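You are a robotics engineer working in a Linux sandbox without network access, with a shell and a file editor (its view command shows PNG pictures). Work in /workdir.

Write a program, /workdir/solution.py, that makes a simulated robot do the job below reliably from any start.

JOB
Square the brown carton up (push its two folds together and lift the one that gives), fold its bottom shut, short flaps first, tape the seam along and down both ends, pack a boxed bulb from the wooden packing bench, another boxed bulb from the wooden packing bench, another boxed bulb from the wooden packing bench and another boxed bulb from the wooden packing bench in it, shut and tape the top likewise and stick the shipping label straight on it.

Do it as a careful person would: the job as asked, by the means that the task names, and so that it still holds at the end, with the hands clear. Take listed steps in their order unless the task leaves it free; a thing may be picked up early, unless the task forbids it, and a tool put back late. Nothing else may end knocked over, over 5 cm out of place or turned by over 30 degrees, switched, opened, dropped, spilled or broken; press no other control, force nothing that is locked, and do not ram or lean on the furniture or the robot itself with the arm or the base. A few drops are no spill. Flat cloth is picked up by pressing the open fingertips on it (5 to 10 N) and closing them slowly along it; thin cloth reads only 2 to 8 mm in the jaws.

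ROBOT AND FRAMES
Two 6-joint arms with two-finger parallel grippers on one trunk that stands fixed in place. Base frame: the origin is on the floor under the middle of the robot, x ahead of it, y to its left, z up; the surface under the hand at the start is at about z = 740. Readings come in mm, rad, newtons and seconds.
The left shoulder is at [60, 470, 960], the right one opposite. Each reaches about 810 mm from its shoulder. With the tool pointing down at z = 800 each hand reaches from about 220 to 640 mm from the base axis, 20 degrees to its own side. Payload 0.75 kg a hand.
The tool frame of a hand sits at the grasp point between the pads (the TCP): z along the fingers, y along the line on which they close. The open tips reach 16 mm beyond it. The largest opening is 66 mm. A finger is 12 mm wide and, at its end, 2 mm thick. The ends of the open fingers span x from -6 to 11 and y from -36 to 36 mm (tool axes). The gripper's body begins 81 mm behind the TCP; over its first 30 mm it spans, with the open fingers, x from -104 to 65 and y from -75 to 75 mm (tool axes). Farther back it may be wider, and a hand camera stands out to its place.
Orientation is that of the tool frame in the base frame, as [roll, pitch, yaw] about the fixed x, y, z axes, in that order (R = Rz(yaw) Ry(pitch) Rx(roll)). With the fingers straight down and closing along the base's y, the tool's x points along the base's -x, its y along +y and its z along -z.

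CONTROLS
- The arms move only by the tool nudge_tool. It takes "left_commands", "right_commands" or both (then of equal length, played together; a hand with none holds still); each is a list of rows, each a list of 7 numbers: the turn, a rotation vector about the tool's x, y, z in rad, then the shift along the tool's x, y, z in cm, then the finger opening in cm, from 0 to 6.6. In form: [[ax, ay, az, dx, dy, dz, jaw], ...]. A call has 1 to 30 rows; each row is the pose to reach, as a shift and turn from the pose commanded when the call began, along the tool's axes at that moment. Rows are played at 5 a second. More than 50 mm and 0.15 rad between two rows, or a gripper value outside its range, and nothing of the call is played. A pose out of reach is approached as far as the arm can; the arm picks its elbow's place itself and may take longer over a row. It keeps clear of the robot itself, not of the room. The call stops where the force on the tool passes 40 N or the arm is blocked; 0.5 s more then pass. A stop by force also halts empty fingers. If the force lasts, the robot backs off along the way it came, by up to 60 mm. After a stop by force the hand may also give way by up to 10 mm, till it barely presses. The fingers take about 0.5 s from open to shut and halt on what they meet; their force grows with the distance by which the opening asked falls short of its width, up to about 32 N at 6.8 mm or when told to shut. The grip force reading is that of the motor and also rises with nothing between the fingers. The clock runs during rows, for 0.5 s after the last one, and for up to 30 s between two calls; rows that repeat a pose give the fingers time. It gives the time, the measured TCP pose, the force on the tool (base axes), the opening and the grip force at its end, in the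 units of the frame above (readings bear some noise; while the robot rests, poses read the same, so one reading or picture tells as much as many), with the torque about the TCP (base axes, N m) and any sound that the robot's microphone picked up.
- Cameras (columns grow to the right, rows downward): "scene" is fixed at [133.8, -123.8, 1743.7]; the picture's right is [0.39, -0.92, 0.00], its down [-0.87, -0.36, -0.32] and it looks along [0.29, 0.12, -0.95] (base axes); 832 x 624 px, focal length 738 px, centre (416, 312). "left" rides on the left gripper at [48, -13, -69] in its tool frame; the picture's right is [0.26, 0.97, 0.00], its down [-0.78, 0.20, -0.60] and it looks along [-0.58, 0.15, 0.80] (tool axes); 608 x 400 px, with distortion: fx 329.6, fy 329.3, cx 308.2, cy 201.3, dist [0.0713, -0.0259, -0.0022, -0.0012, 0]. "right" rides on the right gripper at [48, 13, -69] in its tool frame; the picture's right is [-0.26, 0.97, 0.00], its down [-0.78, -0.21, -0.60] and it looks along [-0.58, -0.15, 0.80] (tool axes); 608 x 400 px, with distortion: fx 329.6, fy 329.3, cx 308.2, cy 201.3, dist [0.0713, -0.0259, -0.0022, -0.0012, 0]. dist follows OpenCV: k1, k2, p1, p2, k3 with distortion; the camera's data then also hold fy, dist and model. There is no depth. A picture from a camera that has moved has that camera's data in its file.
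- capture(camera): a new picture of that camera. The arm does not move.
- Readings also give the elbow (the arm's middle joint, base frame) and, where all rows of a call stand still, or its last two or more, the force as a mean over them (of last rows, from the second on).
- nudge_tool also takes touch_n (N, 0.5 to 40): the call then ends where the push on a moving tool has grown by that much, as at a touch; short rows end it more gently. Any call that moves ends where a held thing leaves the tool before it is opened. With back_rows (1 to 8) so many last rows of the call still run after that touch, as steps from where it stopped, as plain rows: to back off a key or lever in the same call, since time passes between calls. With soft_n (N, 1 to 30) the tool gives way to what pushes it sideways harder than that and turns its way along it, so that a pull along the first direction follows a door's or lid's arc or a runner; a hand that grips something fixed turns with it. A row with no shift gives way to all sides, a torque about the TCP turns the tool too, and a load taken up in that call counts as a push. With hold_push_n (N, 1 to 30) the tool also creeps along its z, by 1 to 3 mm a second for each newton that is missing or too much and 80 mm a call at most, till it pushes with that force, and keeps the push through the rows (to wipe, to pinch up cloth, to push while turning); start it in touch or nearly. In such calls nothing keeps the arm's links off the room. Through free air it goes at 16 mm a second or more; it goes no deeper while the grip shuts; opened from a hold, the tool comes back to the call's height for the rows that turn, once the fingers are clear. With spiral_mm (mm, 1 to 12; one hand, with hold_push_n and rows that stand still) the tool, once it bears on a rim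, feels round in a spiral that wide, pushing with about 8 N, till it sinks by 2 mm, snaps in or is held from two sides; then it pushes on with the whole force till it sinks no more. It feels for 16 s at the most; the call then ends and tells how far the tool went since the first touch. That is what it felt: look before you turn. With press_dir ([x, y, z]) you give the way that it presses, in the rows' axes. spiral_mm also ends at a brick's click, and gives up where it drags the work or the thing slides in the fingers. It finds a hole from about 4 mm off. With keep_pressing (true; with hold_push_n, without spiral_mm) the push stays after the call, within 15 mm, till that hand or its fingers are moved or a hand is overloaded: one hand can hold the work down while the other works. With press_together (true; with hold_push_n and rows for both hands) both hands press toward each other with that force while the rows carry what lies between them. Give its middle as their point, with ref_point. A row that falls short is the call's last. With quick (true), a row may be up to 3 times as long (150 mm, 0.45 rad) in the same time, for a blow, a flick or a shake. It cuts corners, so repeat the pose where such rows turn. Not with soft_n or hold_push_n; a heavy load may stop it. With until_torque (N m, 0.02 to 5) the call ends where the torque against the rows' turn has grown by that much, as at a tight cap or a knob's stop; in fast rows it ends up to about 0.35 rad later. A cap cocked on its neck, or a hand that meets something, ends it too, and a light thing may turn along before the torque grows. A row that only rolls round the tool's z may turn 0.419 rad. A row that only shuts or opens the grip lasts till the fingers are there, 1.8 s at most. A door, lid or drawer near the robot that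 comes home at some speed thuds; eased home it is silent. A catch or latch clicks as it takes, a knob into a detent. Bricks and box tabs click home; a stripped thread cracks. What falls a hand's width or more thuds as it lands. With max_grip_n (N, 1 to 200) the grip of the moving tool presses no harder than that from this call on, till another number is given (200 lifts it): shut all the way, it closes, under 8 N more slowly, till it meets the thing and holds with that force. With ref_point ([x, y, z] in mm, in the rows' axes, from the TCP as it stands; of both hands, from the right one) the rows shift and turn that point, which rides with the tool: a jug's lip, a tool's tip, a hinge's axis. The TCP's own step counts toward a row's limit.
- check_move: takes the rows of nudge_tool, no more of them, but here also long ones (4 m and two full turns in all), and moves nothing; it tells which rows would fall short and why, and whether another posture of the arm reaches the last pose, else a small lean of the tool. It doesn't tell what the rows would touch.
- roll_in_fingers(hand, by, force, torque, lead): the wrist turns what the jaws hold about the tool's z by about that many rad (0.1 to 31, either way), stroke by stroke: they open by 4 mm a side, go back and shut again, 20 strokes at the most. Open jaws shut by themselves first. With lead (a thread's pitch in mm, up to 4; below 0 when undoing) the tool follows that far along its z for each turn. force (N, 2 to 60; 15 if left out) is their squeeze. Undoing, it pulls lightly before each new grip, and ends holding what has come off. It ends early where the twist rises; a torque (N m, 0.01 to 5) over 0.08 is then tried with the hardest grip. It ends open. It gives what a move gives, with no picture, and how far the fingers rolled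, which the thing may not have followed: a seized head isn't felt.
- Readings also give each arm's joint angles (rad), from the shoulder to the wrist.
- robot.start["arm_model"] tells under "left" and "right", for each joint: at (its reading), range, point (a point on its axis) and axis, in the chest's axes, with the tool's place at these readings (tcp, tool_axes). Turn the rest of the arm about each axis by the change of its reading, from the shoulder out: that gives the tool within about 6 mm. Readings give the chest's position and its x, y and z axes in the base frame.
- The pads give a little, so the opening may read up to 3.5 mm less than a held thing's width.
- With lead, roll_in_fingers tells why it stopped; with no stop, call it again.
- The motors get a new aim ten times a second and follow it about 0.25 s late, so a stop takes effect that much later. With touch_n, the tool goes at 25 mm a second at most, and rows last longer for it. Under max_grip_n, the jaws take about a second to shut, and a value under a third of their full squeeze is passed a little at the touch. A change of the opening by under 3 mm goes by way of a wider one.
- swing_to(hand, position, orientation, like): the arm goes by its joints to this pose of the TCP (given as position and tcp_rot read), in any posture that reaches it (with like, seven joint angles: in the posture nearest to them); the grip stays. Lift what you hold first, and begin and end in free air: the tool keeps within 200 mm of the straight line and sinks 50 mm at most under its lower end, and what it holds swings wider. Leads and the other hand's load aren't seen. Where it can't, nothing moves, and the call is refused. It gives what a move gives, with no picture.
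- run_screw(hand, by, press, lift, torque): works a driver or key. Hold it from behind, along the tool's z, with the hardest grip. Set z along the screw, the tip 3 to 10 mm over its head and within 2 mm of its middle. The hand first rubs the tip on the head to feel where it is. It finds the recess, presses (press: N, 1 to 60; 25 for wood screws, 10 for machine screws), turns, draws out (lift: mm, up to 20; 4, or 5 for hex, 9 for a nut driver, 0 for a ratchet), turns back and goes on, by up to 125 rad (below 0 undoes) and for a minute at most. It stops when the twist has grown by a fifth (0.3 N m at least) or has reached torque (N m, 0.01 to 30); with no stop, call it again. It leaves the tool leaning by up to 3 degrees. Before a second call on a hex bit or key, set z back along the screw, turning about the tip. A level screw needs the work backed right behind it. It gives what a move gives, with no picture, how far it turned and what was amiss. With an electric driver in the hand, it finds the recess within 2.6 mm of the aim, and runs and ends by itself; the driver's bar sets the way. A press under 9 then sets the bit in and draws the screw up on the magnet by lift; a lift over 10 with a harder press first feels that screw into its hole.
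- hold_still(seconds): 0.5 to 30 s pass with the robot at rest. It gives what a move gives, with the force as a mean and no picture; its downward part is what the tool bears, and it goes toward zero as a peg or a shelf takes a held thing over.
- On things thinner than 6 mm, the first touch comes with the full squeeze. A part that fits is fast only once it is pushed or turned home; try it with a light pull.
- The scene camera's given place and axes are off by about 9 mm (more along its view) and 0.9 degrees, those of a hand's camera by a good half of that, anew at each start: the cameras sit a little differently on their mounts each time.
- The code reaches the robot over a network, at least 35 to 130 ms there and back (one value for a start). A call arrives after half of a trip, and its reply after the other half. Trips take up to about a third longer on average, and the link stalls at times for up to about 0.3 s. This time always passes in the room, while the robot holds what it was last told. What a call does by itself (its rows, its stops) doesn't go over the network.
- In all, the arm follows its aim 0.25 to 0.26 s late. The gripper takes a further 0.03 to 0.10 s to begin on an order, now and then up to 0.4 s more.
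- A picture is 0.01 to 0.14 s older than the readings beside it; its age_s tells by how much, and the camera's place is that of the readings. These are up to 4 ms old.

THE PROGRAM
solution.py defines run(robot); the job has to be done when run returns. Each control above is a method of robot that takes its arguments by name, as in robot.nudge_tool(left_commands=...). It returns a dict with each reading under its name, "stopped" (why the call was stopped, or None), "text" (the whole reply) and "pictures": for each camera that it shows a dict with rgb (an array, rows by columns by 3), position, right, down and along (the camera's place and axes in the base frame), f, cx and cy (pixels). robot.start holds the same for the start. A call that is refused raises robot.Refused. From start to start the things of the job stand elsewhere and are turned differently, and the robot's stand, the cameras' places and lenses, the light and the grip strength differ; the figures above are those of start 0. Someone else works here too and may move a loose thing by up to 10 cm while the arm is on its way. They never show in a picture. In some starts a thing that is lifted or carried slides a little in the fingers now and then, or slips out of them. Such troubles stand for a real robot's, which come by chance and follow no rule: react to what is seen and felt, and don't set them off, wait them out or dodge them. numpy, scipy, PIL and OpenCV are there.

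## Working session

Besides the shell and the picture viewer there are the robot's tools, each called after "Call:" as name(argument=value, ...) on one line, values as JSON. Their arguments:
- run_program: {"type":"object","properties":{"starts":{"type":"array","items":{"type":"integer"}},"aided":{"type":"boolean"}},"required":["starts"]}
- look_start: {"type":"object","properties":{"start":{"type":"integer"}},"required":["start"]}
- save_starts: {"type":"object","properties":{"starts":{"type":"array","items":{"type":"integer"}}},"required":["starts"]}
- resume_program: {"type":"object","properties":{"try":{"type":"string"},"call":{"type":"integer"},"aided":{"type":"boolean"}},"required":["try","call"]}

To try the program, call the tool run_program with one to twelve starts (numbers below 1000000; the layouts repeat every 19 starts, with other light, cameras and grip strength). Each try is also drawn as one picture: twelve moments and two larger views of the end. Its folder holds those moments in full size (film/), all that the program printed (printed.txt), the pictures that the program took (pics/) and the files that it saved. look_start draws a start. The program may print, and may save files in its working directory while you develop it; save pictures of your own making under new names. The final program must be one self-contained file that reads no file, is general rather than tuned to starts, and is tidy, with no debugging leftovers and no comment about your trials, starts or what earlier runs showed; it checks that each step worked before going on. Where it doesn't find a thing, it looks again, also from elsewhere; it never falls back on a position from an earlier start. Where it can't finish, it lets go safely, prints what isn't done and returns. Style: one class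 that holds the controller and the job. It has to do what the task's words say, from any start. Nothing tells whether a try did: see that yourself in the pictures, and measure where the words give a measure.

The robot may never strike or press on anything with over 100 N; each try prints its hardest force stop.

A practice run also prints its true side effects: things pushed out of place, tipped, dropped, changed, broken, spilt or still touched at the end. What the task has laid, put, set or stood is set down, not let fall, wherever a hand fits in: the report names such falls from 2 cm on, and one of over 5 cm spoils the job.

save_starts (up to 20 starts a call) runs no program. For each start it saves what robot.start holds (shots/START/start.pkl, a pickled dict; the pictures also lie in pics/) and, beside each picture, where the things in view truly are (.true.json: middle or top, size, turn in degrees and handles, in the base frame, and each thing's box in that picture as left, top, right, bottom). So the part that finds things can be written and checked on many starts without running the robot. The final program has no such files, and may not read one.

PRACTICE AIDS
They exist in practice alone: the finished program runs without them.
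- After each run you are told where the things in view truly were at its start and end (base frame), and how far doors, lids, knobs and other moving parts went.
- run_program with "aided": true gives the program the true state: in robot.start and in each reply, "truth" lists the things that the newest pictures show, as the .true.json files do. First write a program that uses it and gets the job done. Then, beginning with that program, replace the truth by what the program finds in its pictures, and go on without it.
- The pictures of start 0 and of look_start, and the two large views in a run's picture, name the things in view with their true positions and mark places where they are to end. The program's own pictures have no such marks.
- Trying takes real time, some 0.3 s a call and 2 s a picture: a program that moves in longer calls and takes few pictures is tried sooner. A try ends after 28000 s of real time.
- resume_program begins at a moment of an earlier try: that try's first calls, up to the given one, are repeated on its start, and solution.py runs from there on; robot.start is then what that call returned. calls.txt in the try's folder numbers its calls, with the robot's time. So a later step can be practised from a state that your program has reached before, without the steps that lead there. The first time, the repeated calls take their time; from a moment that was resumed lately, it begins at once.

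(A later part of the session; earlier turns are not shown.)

```bash
cd /workdir/src; cat c_see.py g_main.py
```

```text
    # ------------------------------------------------------------------ seeing

    def picture_from(self, camera, data):
        focus, centre = np.float32([data["f"], data.get("fy", data["f"])]), np.float32([data["cx"], data["cy"]]) - 0.5
        lens = np.array([[focus[0], 0, centre[0]], [0, focus[1], centre[1]], [0, 0, 1]])
        rgb, whole = (cv2.undistort(np.asarray(image, np.uint8), lens, np.array(data.get("dist", np.zeros(5)), float))
                      for image in (data["rgb"], np.ones(np.shape(data["rgb"])[:2])))
        picture = SimpleNamespace(camera=camera, rgb=rgb, focus=focus, centre=centre, given=given_pose(data))
        if camera in HANDS:
            angles = solve(camera, picture.given @ inverse(self.on_tool[camera]))
            picture.angles = self.read_angles(camera) if angles is None else angles
        picture.pose = self.camera_pose(picture, self.error[camera])
        if camera == "scene":
            for part in self.arm_parts():
                cv2.fillConvexPoly(whole, cv2.convexHull(np.int32(pixels(picture, place(inverse(picture.pose), part)))), 0)
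        picture.free = (cv2.erode(whole, np.ones((9, 9)), borderValue=0) > 0) & ~self.fingers.get(camera, np.False_)
        return picture

    def arm_parts(self):
        """Points around each link and hand."""
        cube = 32 * np.array(list(product((-1, 1), repeat=3)))
        for hand in HANDS:
            T, joints, _ = forward(hand, self.read_angles(hand) + self.error[hand][:6])
            yield from (np.r_[a + cube, b + cube] for a, b in zip(joints[1:], joints[2:]))
            yield place(T, hand_outline(OPEN))

    def capture(self, camera):
        return self.picture_from(camera, self.robot.capture(camera=camera)["pictures"][camera])

    def look(self, *cameras):
        self.wait(0.5)
        return [develop(self.capture(camera)) for camera in cameras]

    def camera_pose(self, picture, error):
        """Where a picture was taken from, given the errors of the arm's joints and of the mount."""
        mount = pose(error[6:9], from_rotvec(error[9:]))
        if picture.camera not in HANDS:
            return picture.given @ mount
        return forward(picture.camera, picture.angles + error[:6])[0] @ self.on_tool[picture.camera] @ mount

    def search(self, item, pictures, reach, turns, step=4):
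        """Try a thing at every shift and turn; return the best places with their scores, best first."""
        shifts = np.array(list(product(*[np.arange(-far, far + 1, step) for far in reach], [0])))
        moves = np.tile(np.eye(4), (len(shifts), 1, 1))
        moves[:, :3, 3] = shifts
        turned = [item.change + np.radians(angle) * np.eye(len(item.change))[5] for angle in turns]
        scores = np.array([sum(agreement(picture, [outline(item, change)], moves) for picture in pictures)
                           for change in turned])
        peaks = np.argsort(-scores.max(0))[:1000]
        return [(scores[:, k].max(), shifted(pose_of(item, turned[scores[:, k].argmax()]), shifts[k])) for k in peaks]

    def align(self, picture, things, far):
        """Turn the pose of a picture, by up to far, till it shows the things where they are."""
        outlines = [outline(item) for item in things]
        for tilt, roll in ((np.arange(-far, far + 0.1, 0.5), np.arange(-far, far + 0.1, 1.5)), (np.arange(-0.8, 0.9, 0.2),) * 2):
            turns = np.tile(np.eye(4), (len(tilt) ** 2 * len(roll), 1, 1))
            turns[:, :3, :3] = Rotation.from_rotvec(list(product(tilt, tilt, roll)), degrees=True).as_matrix()
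            best = np.argmax(agreement(picture, outlines, picture.pose @ turns @ inverse(picture.pose)))
            picture.pose = picture.pose @ inverse(turns[best])

    def adjust(self, things, pictures, widths=(8, 6, 4, 3, 2, 2), calibrate=False):
        """Move the things and the pictures' poses till the edges fit, and with calibrate the errors too.

        Each thing is told how many of its points the pictures can show, and what share of them fits.
        """
        states = [item.change for item in things] + [self.error[camera] for camera in CAMERAS]
        spreads = [item.spread for item in things] + [ERROR_SPREAD[camera] * calibrate for camera in CAMERAS]
        spread = np.concatenate(spreads + [POSE_SLACK] * len(pictures))
        starts = np.cumsum([0] + [len(state) for state in states] + [6] * len(pictures))
        columns = [slice(a, b) for a, b in zip(starts, starts[1:])]
        for width in widths:
            shapes = [outline(item)[0] for item in things]
            slopes = [np.array([outline(item, item.change + 1e-4 * step)[0] - quads for step in np.eye(len(item.change))])
                      .reshape(len(item.change), -1, 3) / 1e-4 for item, quads in zip(things, shapes)]
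            prior = np.concatenate(states) / np.maximum(np.concatenate(spreads), 1e-9) * (np.concatenate(spreads) > 0)
            rows, misses = [np.eye(len(prior), len(spread))], [-prior]
            tally = np.zeros((len(things), 2))
            for picture, own in zip(pictures, columns[len(states):]):
                for k, quads in enumerate(shapes):
                    (first, second, share), points, across = in_view(picture, quads, np.vstack(shapes), 8)
                    seen = place(inverse(picture.pose), points)
                    free = read(picture, picture.free, pixels(picture, seen))
                    if not free.any():
                        continue
                    miss, clear = nearest_edges(picture, pixels(picture, seen), across, width)
                    tally[k] += free.sum(), (free & (clear > 0.1) & (np.abs(miss) < 1.6)).sum()
                    pull = np.c_[across * picture.focus, -(across * picture.focus * seen[:, :2]).sum(1) / seen[:, 2]]
                    pull /= seen[:, 2:]
                    motion = slopes[k][:, first] * (1 - share) + slopes[k][:, second] * share
                    row = np.zeros((len(points), len(spread)))
                    row[:, columns[k]] = (motion * (pull @ picture.pose[:3, :3].T)).sum(2).T
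                    row[:, own] = -np.c_[pull, np.cross(seen, pull)]
                    weight = free * np.sqrt(clear / (1 + (miss / max(width / 3, 1)) ** 2)) / EDGE_NOISE
                    rows.append(row * spread * weight[:, None])
                    misses.append(miss * weight)
                error = self.error[picture.camera]
                gaps = np.array([gap_between(picture.pose, self.camera_pose(picture, error + step))
                                 for step in np.r_[np.zeros((1, 12)), 1e-4 * np.eye(12)]])
                row = np.zeros((6, len(spread)))
                row[:, own] = np.eye(6)
                row[:, columns[len(things) + CAMERAS.index(picture.camera)]] = (gaps[0] - gaps[1:]).T / 1e-4
                weight = 1 / POSE_SLACK / np.sqrt(1 + calibrate * ((gaps[0] / POSE_SLACK) ** 2).sum() / 25)
                rows.append(row * spread * weight[:, None])
                misses.append(gaps[0] * weight)
            rows = np.vstack(rows)
            step = np.linalg.solve(rows.T @ rows, rows.T @ np.concatenate(misses)) * spread
            for state, own in zip(states, columns):
                state += step[own]
            for picture, own in zip(pictures, columns[len(states):]):
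                picture.pose = picture.pose @ pose(step[own][:3], from_rotvec(step[own][3:]))
        for item, (count, hits) in zip(things, tally):
            item.count, item.fit = count, hits / max(count, 1)

    def find_bulbs(self, pictures, count):
        """The places on the bench that look most like a boxed bulb."""
        bulbs = []
        anywhere = thing(bulb_shape, flat(430, 150, BENCH + BULB[2], 0))
        for score, T in self.search(anywhere, pictures, (200, 300), range(0, 180, 8)):
            ends = place(T, [-30 * X, 0 * X, 30 * X])
            if len(bulbs) < count and all(clearance(ends, [(bulb.guess, BULB)]) > 16 for bulb in bulbs):
                bulbs.append(thing(bulb_shape, T))
        return bulbs

    def find_things(self, pictures):
        """Look over the whole bench for its corner, the blank, the label and the bulbs."""
        found = []
        for shape, middle, reach, turns in ((bench_shape, (265, 380, BENCH), (80, 160), range(-3, 4)),
                                            (blank_shape, (410, -230, BENCH), (120, 200), np.arange(-36, 37, 1.5)),
                                            (label_shape, (620, 150, BENCH + FEEDER), (140, 200), range(-45, 46, 5))):
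            found.append(thing(shape, self.search(thing(shape, pose(middle)), pictures, reach, turns)[0][1]))
        return found + self.find_bulbs(pictures, 4)

    def calibrate(self, scene, close):
        """Fit the arms' and the cameras' errors to the survey's pictures; return the things in them."""
        for hand in HANDS:
            brightest = np.max([picture.rgb.max(2) for picture in close if picture.camera == hand], axis=0)
            self.fingers[hand] = cv2.dilate((brightest < 110).astype(np.uint8), np.ones((9, 9))) > 0
        for picture in scene + close:
            picture.free &= ~self.fingers.get(picture.camera, np.False_)
            develop(picture)
        things = self.find_things(scene)
        self.adjust(things, scene, (4, 3, 2))
        for picture in close:
            self.align(picture, things, 7.5)
        self.adjust(things, scene + close, (6, 6, 6, 6, 5, 4, 3, 3), calibrate=True)
        for picture in scene + close:
            picture.pose = self.camera_pose(picture, self.error[picture.camera])
            self.align(picture, things, 1.5)
        things[3:] = self.find_bulbs(scene[:1] + close[::2], 4)
        self.adjust(things, scene + close, (6, 5, 4, 4, 3, 3, 3, 3, 2, 2, 2, 2), calibrate=True)
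        return things

    def survey(self):
        """Calibrate the arms and the cameras on the things on the bench, and note where those lie."""
        for hand in HANDS:
            self.synchronise(hand)
        self.park()
        scene, close = [self.capture("scene")], []
        for hand in HANDS:
            for q in SURVEY:
                self.swing({hand: forward(hand, q)[0]}, OPEN)
                self.wait(0.5)
                close.append(self.capture(hand))
            scene.append(self.capture("scene"))
            self.park(hand)
        things = self.calibrate(scene, close)
        for hand in HANDS:
            self.synchronise(hand)
        if things[1].fit < 0.75 or things[2].fit < 0.6:
            self.error, self.fingers = {c: np.zeros(12) for c in CAMERAS}, {}
            raise Mishap("the pictures do not agree")
        corner, self.blank, self.label, *bulbs = map(pose_of, things)
        self.near_edge, self.left_end = corner[:2, 3]
        self.bulbs = dict(enumerate(sorted(bulbs, key=lambda T: -T[1, 3])))

    def scan(self, item, pictures, index, values):
        """Set one of a thing's further measures to the value that suits the pictures best."""
        changes = np.tile(item.change, (len(values), 1))
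        changes[:, 6 + index] = values - item.more[index]
        scores = [sum(agreement(picture, [outline(item, change)], np.eye(4)[None])[0] for picture in pictures)
                  for change in changes]
        item.change = changes[np.argmax(scores - 0.08 * np.abs(changes[:, 6 + index]))]

    def likeliest(self, item, pictures):
        """A thing's place near where it is expected, or farther off if it shows much better there."""
        near = self.search(item, pictures, (20, 20), range(-6, 7, 2))[0]
        far = self.search(item, pictures, (120, 120), range(-39, 40, 3))[0]
        return far[1] if far[0] > 1.2 * near[0] + 6 else near[1]

    def locate(self, item, pictures):
        """Fit a thing to pictures from some way off."""
        item.guess = self.likeliest(item, pictures)
        for index in np.flatnonzero(item.spread[6:] > 10):
            self.scan(item, pictures, index, np.arange(max(item.more[index] - 60, -45), 91, 3))
        self.adjust([item], pictures, (5, 4, 3, 3, 2, 2))
        return item

    def confirm(self, item, hand, turns=range(-6, 7, 2)):
        """Just before a hand takes hold, fit a thing once more from close by; return its pose."""
        picture, = self.look(hand)
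        item.guess = self.search(item, [picture], (12, 12), turns, 1.5)[0][1]
        self.adjust([item], [picture], (5, 4, 3, 3, 2))
        if item.fit < 0.6 or colour_share(picture, item) < 0.68:
            raise Mishap("it is not where it was")
        return pose_of(item)

    def unmoved(self):
        """Make sure that the carton has not been moved while the hands were on their way."""
        item = self.carton_thing()
        if apart(self.likeliest(item, self.look("scene")), item.guess)[0] > 14:
            raise Mishap("the carton is not where it was")

    def watch(self, target, hands=HANDS, attempt=0):
        """Draw the hands back to either side, their cameras on the target; elsewhere for later attempts."""
        eyes = {h: np.r_[target[:2] + [-50 - 25 * attempt, (370 - 45 * attempt) * SIDE[h]], 1100 + 20 * attempt] for h in hands}
        self.swing({h: viewpoint(h, np.clip(eye, [200, -620, 0], [430, 620, 2000]), target) for h, eye in eyes.items()}, OPEN)
        return self.look(*hands, "scene")

    def find(self, items, hands=HANDS, enough=0.55):
        """Look for a thing that is in one of several states, the likeliest first."""
        for attempt in range(3):
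            pictures = self.watch(items[0].guess[:3, 3], hands, attempt)
            fitted = [self.locate(thing(item.shape, item.guess, item.spread, item.more), pictures) for item in items]
            best = max(fitted, key=lambda item: item.fit + 0.03 * (item is fitted[0]))
            if best.fit > enough:
                self.pictures = pictures
                return best
        raise Mishap("it is not to be seen")

    def carton_thing(self):
        """The carton as it should be now. Only a standing carton's upper flaps are in doubt."""
        if self.folds is None:
            return thing(blank_shape, self.blank)
        standing = self.carton[2, 2] > 0.5
        flaps = [25 * (standing and angle < 90) for angle in self.folds[2:]]
        return thing(carton_shape, self.carton, (*FLAT, 4 * (self.folds[1] < 90 and min(self.folds[2:]) < 90), 0, *flaps), self.folds)

    def find_carton(self, *earlier, hands=HANDS):
        """Find the carton as it should be now, or else in one of its earlier states."""
        found = self.find([self.carton_thing(), *earlier], hands)
        if found.shape is blank_shape:
            self.blank, self.folds = pose_of(found), None
        else:
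            self.carton, self.folds = pose_of(found), found.more + found.change[6:]
            self.folds[2:] = 90 if min(self.folds[2:4]) > 72 else np.minimum(self.folds[2:], 89)

    def look_for_bulbs(self):
        """Find anew all the bulbs that are not packed yet."""
        pictures = self.watch(np.array([400, 150, BENCH]), ["left"]) + self.watch(np.array([400, 280, BENCH]), ["left"], 2)[:1]
        found = self.find_bulbs(pictures, len(self.bulbs))
        self.adjust(found, pictures)
        for index in sorted(self.bulbs, key=lambda k: min(apart(self.bulbs[k], bulb.guess)[0] for bulb in found)):
            nearest = np.argmin([apart(self.bulbs[index], bulb.guess)[0] for bulb in found])
            self.bulbs[index] = pose_of(found.pop(nearest))

    def find_gun(self):
        pictures = []
        for eye in ((320, -500, 1100), (410, -600, 1080), (250, -620, 1050)):
            self.swing({"right": viewpoint("right", np.array(eye), np.array([450, -530, BENCH]))}, OPEN)
            pictures += self.look("right")
            gun = thing(gun_shape, flat(640, -560, BENCH + 29, 0))
            gun.guess = self.search(gun, pictures, (200, 200), range(-51, 52, 3))[0][1]
            self.adjust([gun], pictures)
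            if gun.fit > 0.65 and gun.count > 60:
                return pose_of(gun)
        raise Mishap("the tape gun is not to be seen")

    def measure_gun(self):
        """See with the left camera how the gun sits in the right hand's fingers; tell if that worked."""
        picture, = self.look("left")
        hangs, slides = np.arange(20, 111), np.arange(-30, 31, 2)
        scores = np.array([agreement(picture, [outline(thing(gun_shape, T))], np.array([pose(-by * T[:3, 0]) for by in slides]))
                           for T in (self.tool("right") @ inverse(gun_grasp(hang)) for hang in hangs)])
        row, column = np.unravel_index(scores.argmax(), scores.shape)
        gun = thing(held_gun_shape, self.tool("right"), (4, 4, 4, 0, 0, 0, 20, 4, 1.5), (hangs[row], -2, 1))
        gun.change[7] = slides[column] + 2
        self.adjust([gun], [picture], (8, 6, 5, 4, 3, 3, 2, 2))
        if gun.fit > 0.62:
            self.held = gun_grasp(*gun.more + gun.change[6:])
        return gun.fit > 0.62

    def tape_shows(self):
        """Whether the newest pictures show tape along the seam and down both ends."""
        end = HALF[1] + CARD
        quads = outline(self.carton_thing())[0]
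        for y, z in ((-end, TOP - 30), (-90, TOP + 1), (0, TOP + 1), (90, TOP + 1), (end, TOP - 30)):
            points = place(self.carton, [[x, y, z] for x in (-8, 8, -50, 50)])
            tints = []
            for picture in self.pictures:
                at = pixels(picture, place(inverse(picture.pose), points))
                if (read(picture, picture.free, at) & unhidden(points, picture.pose[:3, 3], quads)).all():
                    red, green, _ = read(picture, picture.tone, at).T + 1
                    tints.append(min((green / red)[:2]) / min((green / red)[2:]))
            if tints and min(tints) > 0.955:
                return False
        return True

    def put_label_on(self):
        self.take_label()
        self.stick_label()

    def label_shows(self):
        """Whether the newest pictures show the label lying straight on the carton."""
        label = self.locate(thing(partial(label_shape, BROWN), shifted(self.label_spot(), Z)), self.pictures)
        return label.fit > 0.6 and np.less(apart(pose_of(label), self.label_spot()), (25, 0.17)).all()

    # ------------------------------------------------------------------ getting clear

    def draw_back(self, hand, height=1050):
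        """Take a hand back along its fingers, then up as far as it reaches."""
        way = [shifted(self.aimed(hand) @ pose(-30 * Z), 10 * Z)]
        while way[-1][2, 3] < height and solve(hand, shifted(way[-1], 20 * Z), 0.1) is not None:
            way.append(shifted(way[-1], 20 * Z))
        self.move(hand, *way, speed=100)

    def return_bulb(self):
        if self.taken_from is not None and self.opening("left") > 42:
            self.draw_back("left", 1000)
            self.set_down(self.taken_from)

    def return_gun(self):
        if self.load["right"] is not None and self.opening("right") > 14:
            self.draw_back("right", 1150)
            self.put_gun_back()

    def let_go(self, hand):
        self.load[hand] = self.taken_from = None
        self.grip(hand, OPEN)
        self.draw_back(hand)

    def retreat(self):
        """Put back what the hands hold and get them clear, as far as that goes."""
        for part in (partial(self.synchronise, "left"), self.return_bulb, partial(self.let_go, "left"),
                     partial(self.synchronise, "right"), self.return_gun, partial(self.let_go, "right"), self.park):
            try:
                part()
            except (Mishap, self.robot.Refused) as mishap:
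                print("Getting clear:", mishap)

    # ------------------------------------------------------------------ the job

    def bring(self, where):
        """Move the carton to the place for a step, unless it is about there."""
        for attempt in range(2):
            if self.folds is None:
                now, spot, go = self.blank, self.blank_spot(), self.drag_blank
            else:
                now, spot = self.carton, where(self.carton[2, 3] - BENCH)
                go = partial(self.shift_carton, spot)
            if np.less(apart(now, spot), (35, 0.2) if self.folds is None else (18, 0.09)).all():
                return
            self.doubts = [self.carton_thing()]
            go()
            self.see_carton()

    def see_carton(self):
        self.find_carton(*self.doubts)
        self.doubts = []

    def work(self, where, act, done):
        """Do a step on the carton at its place, and see whether it worked."""
        if self.doubts:
            self.see_carton()
            if done():
                return
        if where:
            self.bring(where)
        self.doubts = [self.carton_thing()]
        act()
        self.see_carton()
        if not done():
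            raise Mishap("the pictures show that it did not work")

    def turn_upright(self):
        """Take the carton's taped side as its bottom from here on."""
        self.carton, self.folds = self.carton @ pose(R=turn(Y, 180)), np.array([0.0, 90, 0, 0, 0, 0])

    def steps(self):
        """The job as a list of what is to be done and how."""
        def step(what, where, act, done):
            return what, partial(self.work, where, act, done)

        def roll(what, where, above, up):
            return step(what, where, partial(self.roll_carton, HALF[2] + FLAP, above), lambda: self.carton[:3, 2] @ up > 0.7)

        def close(side):
            fold, work = f"fold the {side} shut", self.work_spot
            return [step(fold, work, partial(self.crease_flap, -1), lambda: self.folds[2] > 18 and min(self.folds[4:]) > 35),
                    step(fold, work, partial(self.crease_flap, 1), lambda: self.folds[3] > 18),
                    step(fold, work, self.press_flaps, lambda: min(self.folds[2:]) > 38),
                    step(f"tape the {side}", self.station, self.tape, lambda: min(self.folds[2:]) == 90 and self.tape_shows())]

        quarters = (-1, 1), (-1, -1), (1, 1), (1, -1)
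        return [("find the things", self.survey),
                *[("move the bulbs out of the way", partial(self.set_aside, index)) for index in range(4)],
                step("square the carton up", self.blank_spot, self.square, lambda: self.folds is not None),
                roll("stand the carton on end", None, HALF[2] + FLAP, Z),
                *close("bottom"),
                roll("turn the carton over", self.work_spot, TOP, X),
                roll("turn the carton over", None, TOP, -Z),
                ("turn the carton over", self.turn_upright),
                step("open the top", self.work_spot, self.spread_flaps, lambda: max(self.folds[2:4]) < -8),
                *[step(f"pack bulb {index + 1}", self.work_spot, partial(self.pack_bulb, index, *quarter),
                       lambda index=index: index not in self.bulbs) for index, quarter in enumerate(quarters)],
                *close("top"),
                step("stick the label on", self.station, self.put_label_on, self.label_shows)]

    def attempt(self, what, step):
        """Do a step; after a mishap get clear and try again. Tell whether it is done."""
        for attempt in range(TRIES):
            self.again = attempt > 0
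            try:
                step()
                return True
            except (Mishap, self.robot.Refused) as mishap:
                print(f"Trying to {what}: {mishap}")
                self.retreat()
        return False

    def run(self):
        steps = self.steps()
        for number, (what, step) in enumerate(steps):
            if not self.attempt(what, step):
                print("Not done:", "; ".join(dict.fromkeys(what for what, _ in steps[number:])))
                return
        print("The carton is packed, taped and labelled.")
```

```bash
cd /workdir/src; cat f_tape.py g_label.py; cat h.py
```

```text
    # ------------------------------------------------------------------ the tape gun

    def gun_arc(self, hang):
        """Tool poses that raise the lying gun's handle about its nose, lift it off and draw it near.

        The nose is first dragged nearer where the arm would not reach, and the hand is twisted a
        little against the handle where the wrist would be at its stop.
        """
        nose, grip = pose([ROLLER_RADIUS, 0, -29]), place(self.held, 9 * Z)
        for drag in range(0, 181, 30):
            guns = [self.gun @ pose(-drag * X * (angle > 0)) @ nose @ pose(R=turn(Y, angle)) @ inverse(nose)
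                    for angle in np.linspace(0, hang, 8)]
            points = [place(gun, grip) + 9 * Z for gun in guns]
            points += [points[-1] + 40 * Z, [self.near_edge + 145, min(points[-1][1], -560), points[-1][2] + 80]]
            for twist in sorted(range(-14, 15), key=abs):
                R = (self.gun @ gun_grasp(0))[:3, :3] @ turn(Z, twist)
                arc = [pose(p, R) for p in points]
                angles = [solve("right", T, 0.07) for T in arc]
                if all(q is not None and q[2] > 0.75 for q in angles) and np.ptp([q[5] for q in angles]) < 1:
                    return arc
        raise Mishap("the tape gun is out of reach")

    def take_gun(self):
        self.held = gun_grasp(GUN_HANG)
        self.swing({"right": shifted(self.gun_arc(GUN_HANG)[0] @ pose(R=turn(Y, 25)), 130 * Z)}, OPEN)
        self.gun = self.confirm(thing(gun_shape, self.gun, np.divide(KNOWN, 3)), "right", [0])
        arc = self.gun_arc(GUN_HANG)
        self.move("right", goal(shifted(arc[0], 90 * Z), jaw=50), arc[0], speed=80)
        if not 14 < self.grip("right", 0) < 28:
            raise Mishap("the tape gun is not in the fingers")
        self.load["right"] = GUN_WEIGHT / 2, np.zeros(3)
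        self.move("right", *arc[1:-2], speed=80)
        self.load["right"] = GUN_WEIGHT, place(inverse(self.held), GUN_MASS_CENTRE)
        self.move("right", *arc[-2:], speed=100)

    def hang(self):
        return np.degrees(np.arctan2(self.held[0, 2], -self.held[2, 2]))

    def beside_carton(self):
        """Where the hanging gun has room to turn."""
        return pose([self.near_edge + 185, -550, BENCH + 150], self.upright_gun(0, 0, 90)[:3, :3])

    def settle_gun(self):
        """Show the gun to the left camera and tilt the hand till the gun hangs as the wrist needs."""
        shown = pose([410, -500, BENCH + 215], aim(turn(Z, -25) @ -X, -Z))
        plumb = GUN_HANG - 10
        for attempt in range(6):
            eye = np.array([230, -170, 1130]) + attempt % 2 * np.array([-20, -20, 40])
            self.swing({"right": shown @ gun_grasp(plumb)}, pace=0.7)
            self.swing({"left": viewpoint("left", eye, place(shown, [-130, 50, 0]))}, OPEN)
            if self.measure_gun():
                if 54 < self.hang() < 77:
                    return self.swing({"right": self.beside_carton() @ self.held}, pace=0.7)
                plumb = np.clip(plumb + (9 if self.hang() < GUN_HANG else -9), 30, 80)
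        raise Mishap("the tape gun hangs askew in the fingers")

    def upright_gun(self, y, z, lean):
        """The gun with its roller at (y, z) in the carton's middle plane and its handle raised by lean."""
        return self.carton @ pose([-3, y, z], aim(-X, -Y * cos(lean) - Z * sin(lean)))

    def roller(self, y, z, lean, force=(0, 0), play=0):
        """The goal that has the roller at (y, z) in the carton's middle plane, pushing with force.

        A push turns the handle to one end of its play (-1 or 1), so the hand turns ahead by as much.
        """
        gun = self.upright_gun(y, z, lean)
        T, wrench, jaw = goal(gun @ self.held, self.carton[:3, 1:3] @ force, point=gun[:3, 3])
        return pose(T[:3, 3], turn(gun[:3, 2], HANDLE_PLAY * play) @ T[:3, :3]), wrench, jaw

    def on_top(self, x, y, heading, camera, up=0, force=0):
        """The goal of the left hand with its open fingertips on the shut flaps."""
        back = cos(heading) * X + sin(heading) * Y
        R = aim(-back * cos(37) - Z * sin(37), camera * Z)
        return goal(self.carton @ tips_at([x, y, TOP + 3 + up], R), -force * Z, OPEN)

    def hold_flaps(self):
        """Press both long flaps down with the left hand's open fingertips astride the seam."""
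        self.swing({"left": self.on_top(0, 70, 90, -1, 150)[0]}, OPEN)
        self.unmoved()
        self.move("left", self.on_top(0, 70, 90, -1, 70), speed=120)
        self.move("left", self.on_top(0, 70, 90, -1), self.on_top(0, 70, 90, -1, force=13), speed=45)
        if self.tool("left")[2, 3] > self.aimed("left")[2, 3] + 12:
            raise Mishap("the flaps do not shut")
        self.folds[2:] = 90

    def run_tape(self):
        """Roll one strip up the far end, along the seam and down the near end."""
        end, low, r = HALF[1] + CARD / 2, TOP - TAPE_LEG, ROLLER_RADIUS
        on_far, on_top, on_near = ((WALL_PRESS, 0), -1), ((0, -TOP_PRESS), -1), ((-WALL_PRESS, 0), 1)

        def roll(*waypoints, speed=25, spin=0.15):
            self.move("right", *[self.roller(*waypoint) for waypoint in waypoints], speed=speed, spin=spin)

        def feel(*waypoint):
            """Press the roller on, and go by where it truly meets the carton from here on."""
            y, z, lean, (sideways, _), _ = waypoint
            for attempt in range(3):
                roll(waypoint, speed=15)
                wanted = place(self.carton, [0, y, z])
                miss = (place(self.tool("right") @ inverse(self.aimed("right")), wanted) - wanted) @ self.carton[:3, :3]
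                miss = np.clip(miss[1] if sideways else miss[2] + GIVE, -7, 7)
                if sideways:
                    self.carton = self.carton @ pose(miss * Y)
                else:
                    self.held = pose(-miss / sin(lean) * X) @ self.held
                if abs(miss) < 2.5:
                    return

        roll((-end - 40, TOP - 15, 90), speed=120)
        roll((-end - 25, low, 92), speed=70)
        roll((-end - r, low, 92))
        feel(-end - r, low, 92, *on_far)
        roll((-end - r, TOP - 14, 90, *on_far), (-end - r, TOP - 2, 80, *on_far))
        roll((-end - r + 2, TOP + 8, 76, (4.5, -0.5), -1), (-end - 3, TOP + r + 2, 74, (1, -1), -1),
             (-end + 8, TOP + r + 1, 74, (1, -2), -1), speed=10)
        roll((-end + 9, TOP + r, 74, *on_top), (-end + 15, TOP + r, 64, *on_top), speed=10)
        roll((-70, TOP + r, 64, *on_top), speed=35)
        self.move("left", self.on_top(0, 70, 90, -1), self.on_top(0, 80, 90, -1, 75), speed=60)
        self.swing({"left": self.on_top(68, 92, 35, 1, 65)[0]})
        self.move("left", self.on_top(56, 74, 35, 1, 15), speed=80)
        self.move("left", self.on_top(56, 74, 35, 1), self.on_top(56, 74, 35, 1, force=12), speed=30)
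        feel(-65, TOP + r, 64, *on_top)
        roll((end - 30, TOP + r, 64, *on_top), speed=35)
        feel(end - 10, TOP + r, 64, *on_top)
        roll((end, TOP + r, 64, *on_top), (end + 6, TOP + r - 2, 64, (0, -4), -1), speed=8)
        roll((end + r + 3, TOP + 2, 63, (0, 0), -1), (end + r + 5, TOP - 6, 56, (0, 0), 0.3), speed=30, spin=0.25)
        roll((end + r + 1, TOP - 15, 54, (-1, 0), 0.5), (end + r, TOP - 20, 52, *on_near), speed=12)
        feel(end + r, TOP - 22, 50, *on_near)
        roll((end + r, TOP - 30, 43, *on_near), (end + r, low, 40, *on_near))
        roll((end + r, low, 60, (-4.5, 0), 1), spin=0.2)
        roll((end + r + 12, low, 62), (end + r + 10, TOP + r + 12, 76), speed=50, spin=0.3)
        self.move("left", self.on_top(56, 74, 35, 1), self.on_top(56, 74, 35, 1, 60), speed=60)
        self.park("left")
        roll((-end - 35, TOP + r + 20, 76), speed=150)
        self.move("right", self.beside_carton() @ self.held)

    def put_gun_back(self):
        """Set the gun's nose down where it lay, then lower the handle about it."""
        arc = self.gun_arc(self.hang())
        self.swing({"right": arc[-1]}, pace=0.7)
        self.move("right", arc[-2], speed=100)
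        self.move("right", arc[-3], speed=50)
        self.load["right"] = GUN_WEIGHT / 2, np.zeros(3)
        self.move("right", *arc[-4::-1], speed=70)
        self.load["right"] = None
        self.grip("right", 50)
        self.move("right", shifted(arc[0], 130 * Z), speed=100)
    def tape(self):
        self.gun = self.find_gun()
        self.take_gun()
        self.settle_gun()
        self.hold_flaps()
        self.run_tape()
        self.put_gun_back()


    # ------------------------------------------------------------------ the label

    def on_label(self, label, along=0, up=0, jaw=None):
        """The left hand's goal with the label's near end between its fingertips."""
        R = aim(X * cos(LABEL_PITCH) - Z * sin(LABEL_PITCH), Y)
        return goal(label @ tips_at([LABEL_PINCH - LABEL[0] + along, 0, up], R), jaw=jaw)

    def take_label(self):
        """Lift the label's free end with one finger, pinch it and peel it off the feeder."""
        if self.again:
            self.label = pose_of(self.find([thing(label_shape, self.label)], ["left"]))
        self.swing({"left": self.on_label(self.label, -45, 50)[0]}, OPEN)
        self.label = self.confirm(thing(label_shape, self.label, KNOWN), "left")
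        self.move("left", self.on_label(self.label, -25, jaw=30), self.on_label(self.label), speed=50)
        self.move("left", self.on_label(self.label, 0, 2, 14), self.on_label(self.label, 2, 12, 8), speed=15)
        self.grip("left", 0)
        self.move("left", self.on_label(self.label, 12, 52), speed=30)
        self.move("left", self.on_label(self.label, 5, 130), speed=70)

    def label_spot(self):
        """On one long flap, overlapping the tape and reading along it."""
        return self.carton @ flat(LABEL_ACROSS, 0, TOP, -90)

    def stick_label(self):
        """Lay the label on a flap, far end first; hold it there while the fingers leave; press it on."""
        label = self.label_spot()

        def pressing(x, y, up=0, force=0):
            return self.on_top(LABEL_ACROSS + x, y, 200, -1, up, force)

        def press(x, y):
            self.move("right", pressing(x, y, 14), speed=90)
            self.move("right", pressing(x, y), pressing(x, y, force=12), speed=30)

        self.swing({"left": self.on_label(label, 30, 125)[0], "right": pressing(-120, -90, 60)[0]})
        self.unmoved()
        self.move("left", self.on_label(label, 31, 80), speed=60)
        self.move("left", self.on_label(label, 30, 68), speed=15)
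        self.move("left", *[self.on_label(label, 100 * (1 - cos(a)) + 2, 100 * sin(a)) for a in (35, 25, 15, 8)], speed=25)
        press(0, -19)
        self.grip("left", 14)
        self.move("left", self.on_label(label, -25, 22), speed=20)
        self.move("left", self.on_label(label, -70, 70), speed=80)
        self.park("left")
        spots = (0, -19), (22, -14), (22, 20), (-26, 12), (-26, -22), (0, 17)
        for last, spot in zip(spots, spots[1:]):
            self.move("right", pressing(*last, 14), speed=60)
            press(*spot)
        self.move("right", pressing(*spots[-1], 70), speed=80)

# ======================= development harness =======================
from scipy.optimize import least_squares
import pickle, os, sys, traceback
np.set_printoptions(precision=2,suppress=True,linewidth=200)
MOCK=os.getcwd().startswith('/tmp/mock')
_log=sys.stdout if MOCK else open('log.txt','w')
def say(*a): print(*a,file=_log,flush=True)
def f0(v): return '['+' '.join(str(int(round(float(x)))) for x in v)+']'
def hand_points(j):
    P=[]
    for z in (16,0,-25,-50,-80):
        for s in (1,-1):
            for x in (-6,min(6+(16-z)*.34,30)): P.append([x,s*(j/2+2+min((16-z)*.42,25)),z])
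    P+=[[x,y,z] for x in (-35,35) for y in (-75,-35,0,35,75) for z in (-81,-105)]
    P+=[[x,y,z] for x in (-104,-70) for y in (-25,25) for z in (-95,-135)]+[[65,y,z] for y in (-30,30) for z in (-69,-120)]
    P+=[[35*cos(a),35*sin(a),z] for a in range(0,360,60) for z in (-150,-200,-235)]
    return np.array(P)
def boxdist(T,half,P):
    d=np.abs(place(inverse(T),P))-half
    return (np.linalg.norm(np.maximum(d,0),axis=1)+np.minimum(d.max(1),0)).min()
class Dev(Packer):
    QUIET=True; WATCH=('brown carton','shipping label')
    def __init__(s,robot):
        if RESUME and not MOCK:
            s.robot=robot; s.reply=robot.start
        else: super().__init__(robot); s.number=0
        s.truth={}; s.shown={}; s.states={}; s.tr=[]; s.note(robot.start)
        if RESUME and not MOCK:
            S=pickle.load(open(f'/workdir/runs/{RESUME}/states.pkl','rb')); s.states={k:v for k,v in S.items() if k<=s.reply['time']+.35}
            say('resume',s.reply['time'],max(s.states)); s.__dict__.update(pickle.loads(s.states[max(s.states)])); s.doubts=[]
    def keep(s):
        s.states[round(s.reply['time'],1)]=pickle.dumps({k:v for k,v in s.__dict__.items() if k not in('robot','reply','states','shown','tr','pictures','doubts') and not callable(v) and k[0]!='_'})
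        pickle.dump(s.states,open('states.pkl','wb'))
    def note(s,r):
        s.tr=r.get('truth',[])
        for t in s.tr:
            if t['name']=='boxed bulb': s.tb=getattr(s,'tb',[])[-11:]+[t]
            if t['name']!='boxed bulb': s.truth[t['name'].replace('brown carton ','')]=t
    def show(s):
        o=[]
        for t in s.tr:
            n=t['name'].replace('brown carton ','')
            if 'now' in t: o.append(f"{''.join(w[0] for w in n.split())}={t['now']:.0f}")
            elif n in s.WATCH: o.append(f"{n.split()[-1]}{f0(t['centre'])}y{t['yaw']:.0f}t{t['tilt']}")
        key=lambda x:x.split('=')[0].split('[')[0]; o=[x.replace('=-0','=0') for x in sorted(o)]
        new=[x for x in o if s.shown.get(key(x))!=x and key(x) not in('rw','bw')]; s.shown.update({key(x):x for x in o})
        if new and not MOCK: say('   T:',' '.join(new))
    def obstacles(s):
        e=getattr(s,'near_edge',205)+35
        o={'plat':(pose([0,0,800]),[160,420,90])}
        if hasattr(s,'label'):
            o['feeder']=(s.label@pose([14,0,-38]),[72,60,38]); o['leaflet']=(pose([e+305+50+5,-190+s.dy,873],turn(Y,19.7)),[5,210,143])
            fn=[f.name for f in traceback.extract_stack()]
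            if 'swing' in fn or 'square' in fn or 'carry' in fn:
                for k,b in s.bulbs.items(): o[f'bulb{k}']=(b,BULB)
                if s.load['right'] is None: o['roll']=(s.gun0@pose([-101,60,0]),[50,50,29]); o['handle']=(s.gun0@pose([-231,34,0]),[64,11,14])
            if ('swing' in fn or 'take_gun' in fn or 'put_gun_back' in fn) and s.folds is not None: o['carton']=(s.carton,[82,122,58 if s.folds[2]>=90 else 100 if s.folds[2]>45 else 136])
        return o
    def play(s,steps,**kw):
        for h in steps[0]:
            for i,st in enumerate(steps):
                if solve(h,st[h][0]) is None: say('UNREACHABLE',h,i,len(steps),f0(st[h][0][:3,3]),st[h][0][:3,2],'wrist',np.linalg.norm(place(st[h][0],-200*Z)-[60,470*SIDE[h],960]).round()); break
        if MOCK:
            o=[]
            for h in steps[0]:
                Q=np.array([solve(h,st[h][0]) for st in steps if solve(h,st[h][0]) is not None]).reshape(-1,6)
                if len(Q) and (np.abs(np.diff(Q,axis=0)).max(initial=0)>.5 or (Q-JOINT_LOW).min()<.06 or (JOINT_HIGH-Q).min()<.06 or Q[:,4].min()<.15 or Q[:,2].min()<.45): o.append(f'{h} joints {Q.min(0)} {Q.max(0)}')
                P=np.vstack([place(st[h][0],hand_points(st[h][2] if st[h][2] is not None else s.jaw[h])) for st in steps])
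                if s.load[h] is not None: P=np.vstack([P]+[place(st[h][0]@inverse(s.held),GUNP) for st in steps])
                for n,(T,half) in s.obstacles().items():
                    d=boxdist(T,np.array(half),P)
                    if d<10: o.append(f'{h} {n} {d:.0f}')
            if len(steps[0])==2 or True:
                d=min(np.linalg.norm(place(st.get('left',s.target['left'])[0],hand_points(66))[:,None]-place(st.get('right',s.target['right'])[0],hand_points(66)),axis=2).min() for st in steps)
                if d<35: o.append(f'hands {d:.0f}')
            if o: say('  !',s.where(),'; '.join(o))
        return super().play(steps,**kw)
    def where(s):
        st=[f for f in traceback.extract_stack() if f.name not in('play','follow','move','together','send','swing','where','watch','look','find','find_carton','see_carton','confirm','unmoved','grip','<module>','run','_run_code')]
        return f'{st[-1].name}:{st[-1].lineno}' if st else ''
    def send(s,rows,options):
        ok=super().send(rows,options); L=s.reply
        if not MOCK and not (s.QUIET and ok):
            say(f"t{L['time']:.1f} {s.where()} "+' | '.join(f"{h[0]} {f0(s.tool(h)[:3,3])} e{f0(s.tool(h)[:3,3]-s.aimed(h)[:3,3])} F{f0(L[h+'_ft_force'])} j{L[h+'_opening']}" for h in rows[0]))
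        if L['stopped']: say('   STOP',L['stopped'][:160])
        for l in L['text'].split('\n'):
            if l and l!=L["stopped"] and not l.startswith(('left_','right_','time','chest','left joints allow','right joints allow','stops so far','heard: rip')): say('   >>',l[:200])
        return ok
    def capture(s,camera):
        r=s.robot.capture(camera=camera); s.note(r); s.show(); return s.picture_from(camera,r['pictures'][camera])
    def look(s,*c): return [] if MOCK else super().look(*c)
    def grip(s,hand,jaw,force=200):
        o=super().grip(hand,jaw,force)
        if not MOCK and jaw==0: say('   grip',hand,o)
        return 20 if MOCK and hand=='right' else o
    def survey(s):
        if not MOCK:
            t0=time.process_time(); super().survey(); say('  bench',round(s.near_edge),round(s.left_end),'blank',xyy(s.blank),'label',xyy(s.label),*[xyy(b) for b in s.bulbs.values()],'cpu',round(time.process_time()-t0))
            return say('  ',*[f0(s.error[c]*([1e3]*6+[1]*3+[1e3]*3)) for c in CAMERAS])
        k=int(os.environ.get('K',10))
        L={}; exec(open('/workdir/dev/layouts.py').read().replace("__name__=='__main__'","0"),L); o,b=L['things'](k)
        lw=o.get('left wall',o.get('back wall')); yaw=np.degrees(np.arctan2(-lw['axis'][1],-lw['axis'][0]))
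        s.blank=flat(*lw['centre'][:2],740,yaw)@pose([0,-120 if 'left wall' in o else 80,0])
        s.bulbs=dict(enumerate(sorted([flat(*t['centre'],t['yaw']) for t in b],key=lambda T:-T[1,3]))); t=o['shipping label']; s.label=flat(*t['centre'],t['yaw']+90)
        dx,dy=SHIFT.get(k,(0,0)); s.near_edge=205+dx; s.left_end=390+dy; s.dy=dy
        g=[float(v) for v in os.environ.get('G','424,-548,5').split(',')]; s.gun0=flat(g[0]+dx,g[1]+dy,769,g[2])@pose([142,-51,0])
        for h in HANDS: s.synchronise(h)
        s.park()
    def calibrate(s,*a):
        th=super().calibrate(*a); say('  fits',f0([t.fit*100 for t in th])); return th
    def find(s,items,hands=HANDS,**k):
        if not MOCK: return super().find(items,hands,**k)
        s.watch(items[0].guess[:3,3],hands); return items[0]
    def locate(s,item,pictures):
        g=item.guess; super().locate(item,pictures)
        say('   locate',getattr(item.shape,'__name__','stuck')[:6],xyy(pose_of(item)),'z',round(item.guess[2,3]),'d',f0(pose_of(item)[:2,3]-g[:2,3]),f0(item.more+item.change[6:]),'fit',round(item.fit,2),int(item.count)); return item
    def confirm(s,item,hand,*a):
        if MOCK: return item.guess
        g=item.guess
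        try: return super().confirm(item,hand,*a)
        finally: say('   confirm',item.shape.__name__[:5],xyy(pose_of(item)),'d',(pose_of(item)-g)[:2,3].round(1),round(wrap(yaw_of(pose_of(item))-yaw_of(g)),1),'fit',round(item.fit,2),int(item.count),'tint',round(colour_share(s._pic,item),2))
    def adjust(s,things,*a,**k): super().adjust(things,*a,**k); s._fit=things[0].fit; s._pic=a[0][0]
    def unmoved(s):
        if not MOCK: super().unmoved()
    def likeliest(s,item,pictures):
        if len(pictures)==1:
            n=s.search(item,pictures,(20,20),range(-6,7,2))[0]; f=s.search(item,pictures,(120,120),range(-39,40,3))[0]
            say('   hover',s.where(),round(n[0]),f0((n[1]-item.guess)[:2,3]),'far',round(f[0]),f0((f[1]-item.guess)[:2,3]))
        return super().likeliest(item,pictures)
    def find_gun(s):
        if MOCK:
            for eye in ((320,-500,1100),(410,-600,1080),(250,-620,1050)): s.swing({'right':viewpoint('right',np.array(eye),np.array([450,-530,BENCH]))},OPEN)
            return s.gun0
        G=super().find_gun(); t=s.truth.get('red tape gun'); say('   gun',xyy(G),xyy(flat(*t['centre'],t['yaw'])@pose([142,-51,0])) if t else ''); return G
    def measure_gun(s):
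        if MOCK: return 1
        fit=super().measure_gun(); say('   gun in hand',fit,round(s._fit,2),'hang',round(s.hang(),1),'at',place(s.held,9*Z).round(1))
        if s.truth:
            s.capture('left'); H,x=s.true_gun(); say('     true',x[:3].round(1),place(H,9*Z).round(1),'roller err',(inverse(s.held)-inverse(H))[:3,3].round(1))
        return fit
    def tape_shows(s):
        r=MOCK or super().tape_shows(); say('   tape shows',r); return r
    def move(s,hand,*g,**k):
        super().move(hand,*g,**k)
        if not MOCK and k.get('speed')==15 and hand=='right':
            w=(s.aimed('right')@pose(R=turn(Y,0))@inverse(s.held))[:3,3]; m=(place(s.tool('right')@inverse(s.aimed('right')),w)-w)@s.carton[:3,:3]
            o=''
            if s.truth:
                s.capture('scene'); H,x=s.true_gun(); G=inverse(s.carton)@s.tool('right')@inverse(H); o=f'true roller {f0(G[:3,3])} hang,pry {f0(x[:2])}'
            say('   feel',m.round(1),'along',place(s.held,9*Z)[0].round(1),o)
    def label_shows(s): return MOCK or super().label_shows()
    def retreat(s):
        say('RETREAT',traceback.format_exc().strip().split('\n')[-1],[f'{f.name}:{f.lineno}' for f in traceback.extract_tb(sys.exc_info()[2])][2:]); s.retreats=getattr(s,'retreats',0)+1
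        if s.retreats>MAXRETREAT: raise SystemError('too many retreats')
        super().retreat()
    def true_gun(s):
        t=s.truth['red tape gun']; T=s.tool('right')
        mk=lambda x:pose(x[3:],turn(X,x[2])@turn(Z,x[1])@gun_grasp(x[0])[:3,:3])
        def f(x):
            G=T@inverse(mk(x))
            return np.r_[place(G,[-142,51,0])-t['centre'],place(G,HANDLE)-t['handles'][0],np.degrees(np.arccos(G[2,2]))-t['tilt'],x[2]*.3,(x[4]-33)*.2]
        r=least_squares(f,[70,0,0,-220,34,0])
        return mk(r.x),r.x
    def run(s):
        steps=s.steps()
        for s.number in range(s.number,min(len(steps),UNTIL+1)):
            what,step=steps[s.number]; s.keep(); say('==',s.number,what,round(s.reply['time'],1))
            if not s.attempt(what,step): return say('FAILED',what)
        s.number+=1; s.keep(); say('== end',round(s.reply['time'],1))
import time
def xyy(T): return '('+' '.join(f'{v:.0f}' for v in (*T[:2,3],yaw_of(T)))+')'
RESUME=None; UNTIL=99; MAXRETREAT=2
SHIFT={10:(0,100),1:(50,-50),5:(50,50),14:(50,50),8:(50,50),13:(50,50),3:(50,50),11:(50,50),2:(50,-50),6:(50,-50),16:(50,-50),17:(50,0),12:(50,0),9:(50,0)}
GUNP=np.array([[-101+53*cos(a),60.5+53*sin(a),z] for a in range(0,360,30) for z in (-28,28)]+[[x,y,z] for x in (11,-60) for y in (-11,11) for z in (-28,28)])
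HANDLE=np.array([-236,34,0])
def go(s): s.run()
def run(robot):
    s=Dev(robot)
    try: go(s)
    except Exception as e: say('ABORT',repr(e)); say('' if isinstance(e,SystemError) else traceback.format_exc()[-900:]); print('ABORT',repr(e))
```

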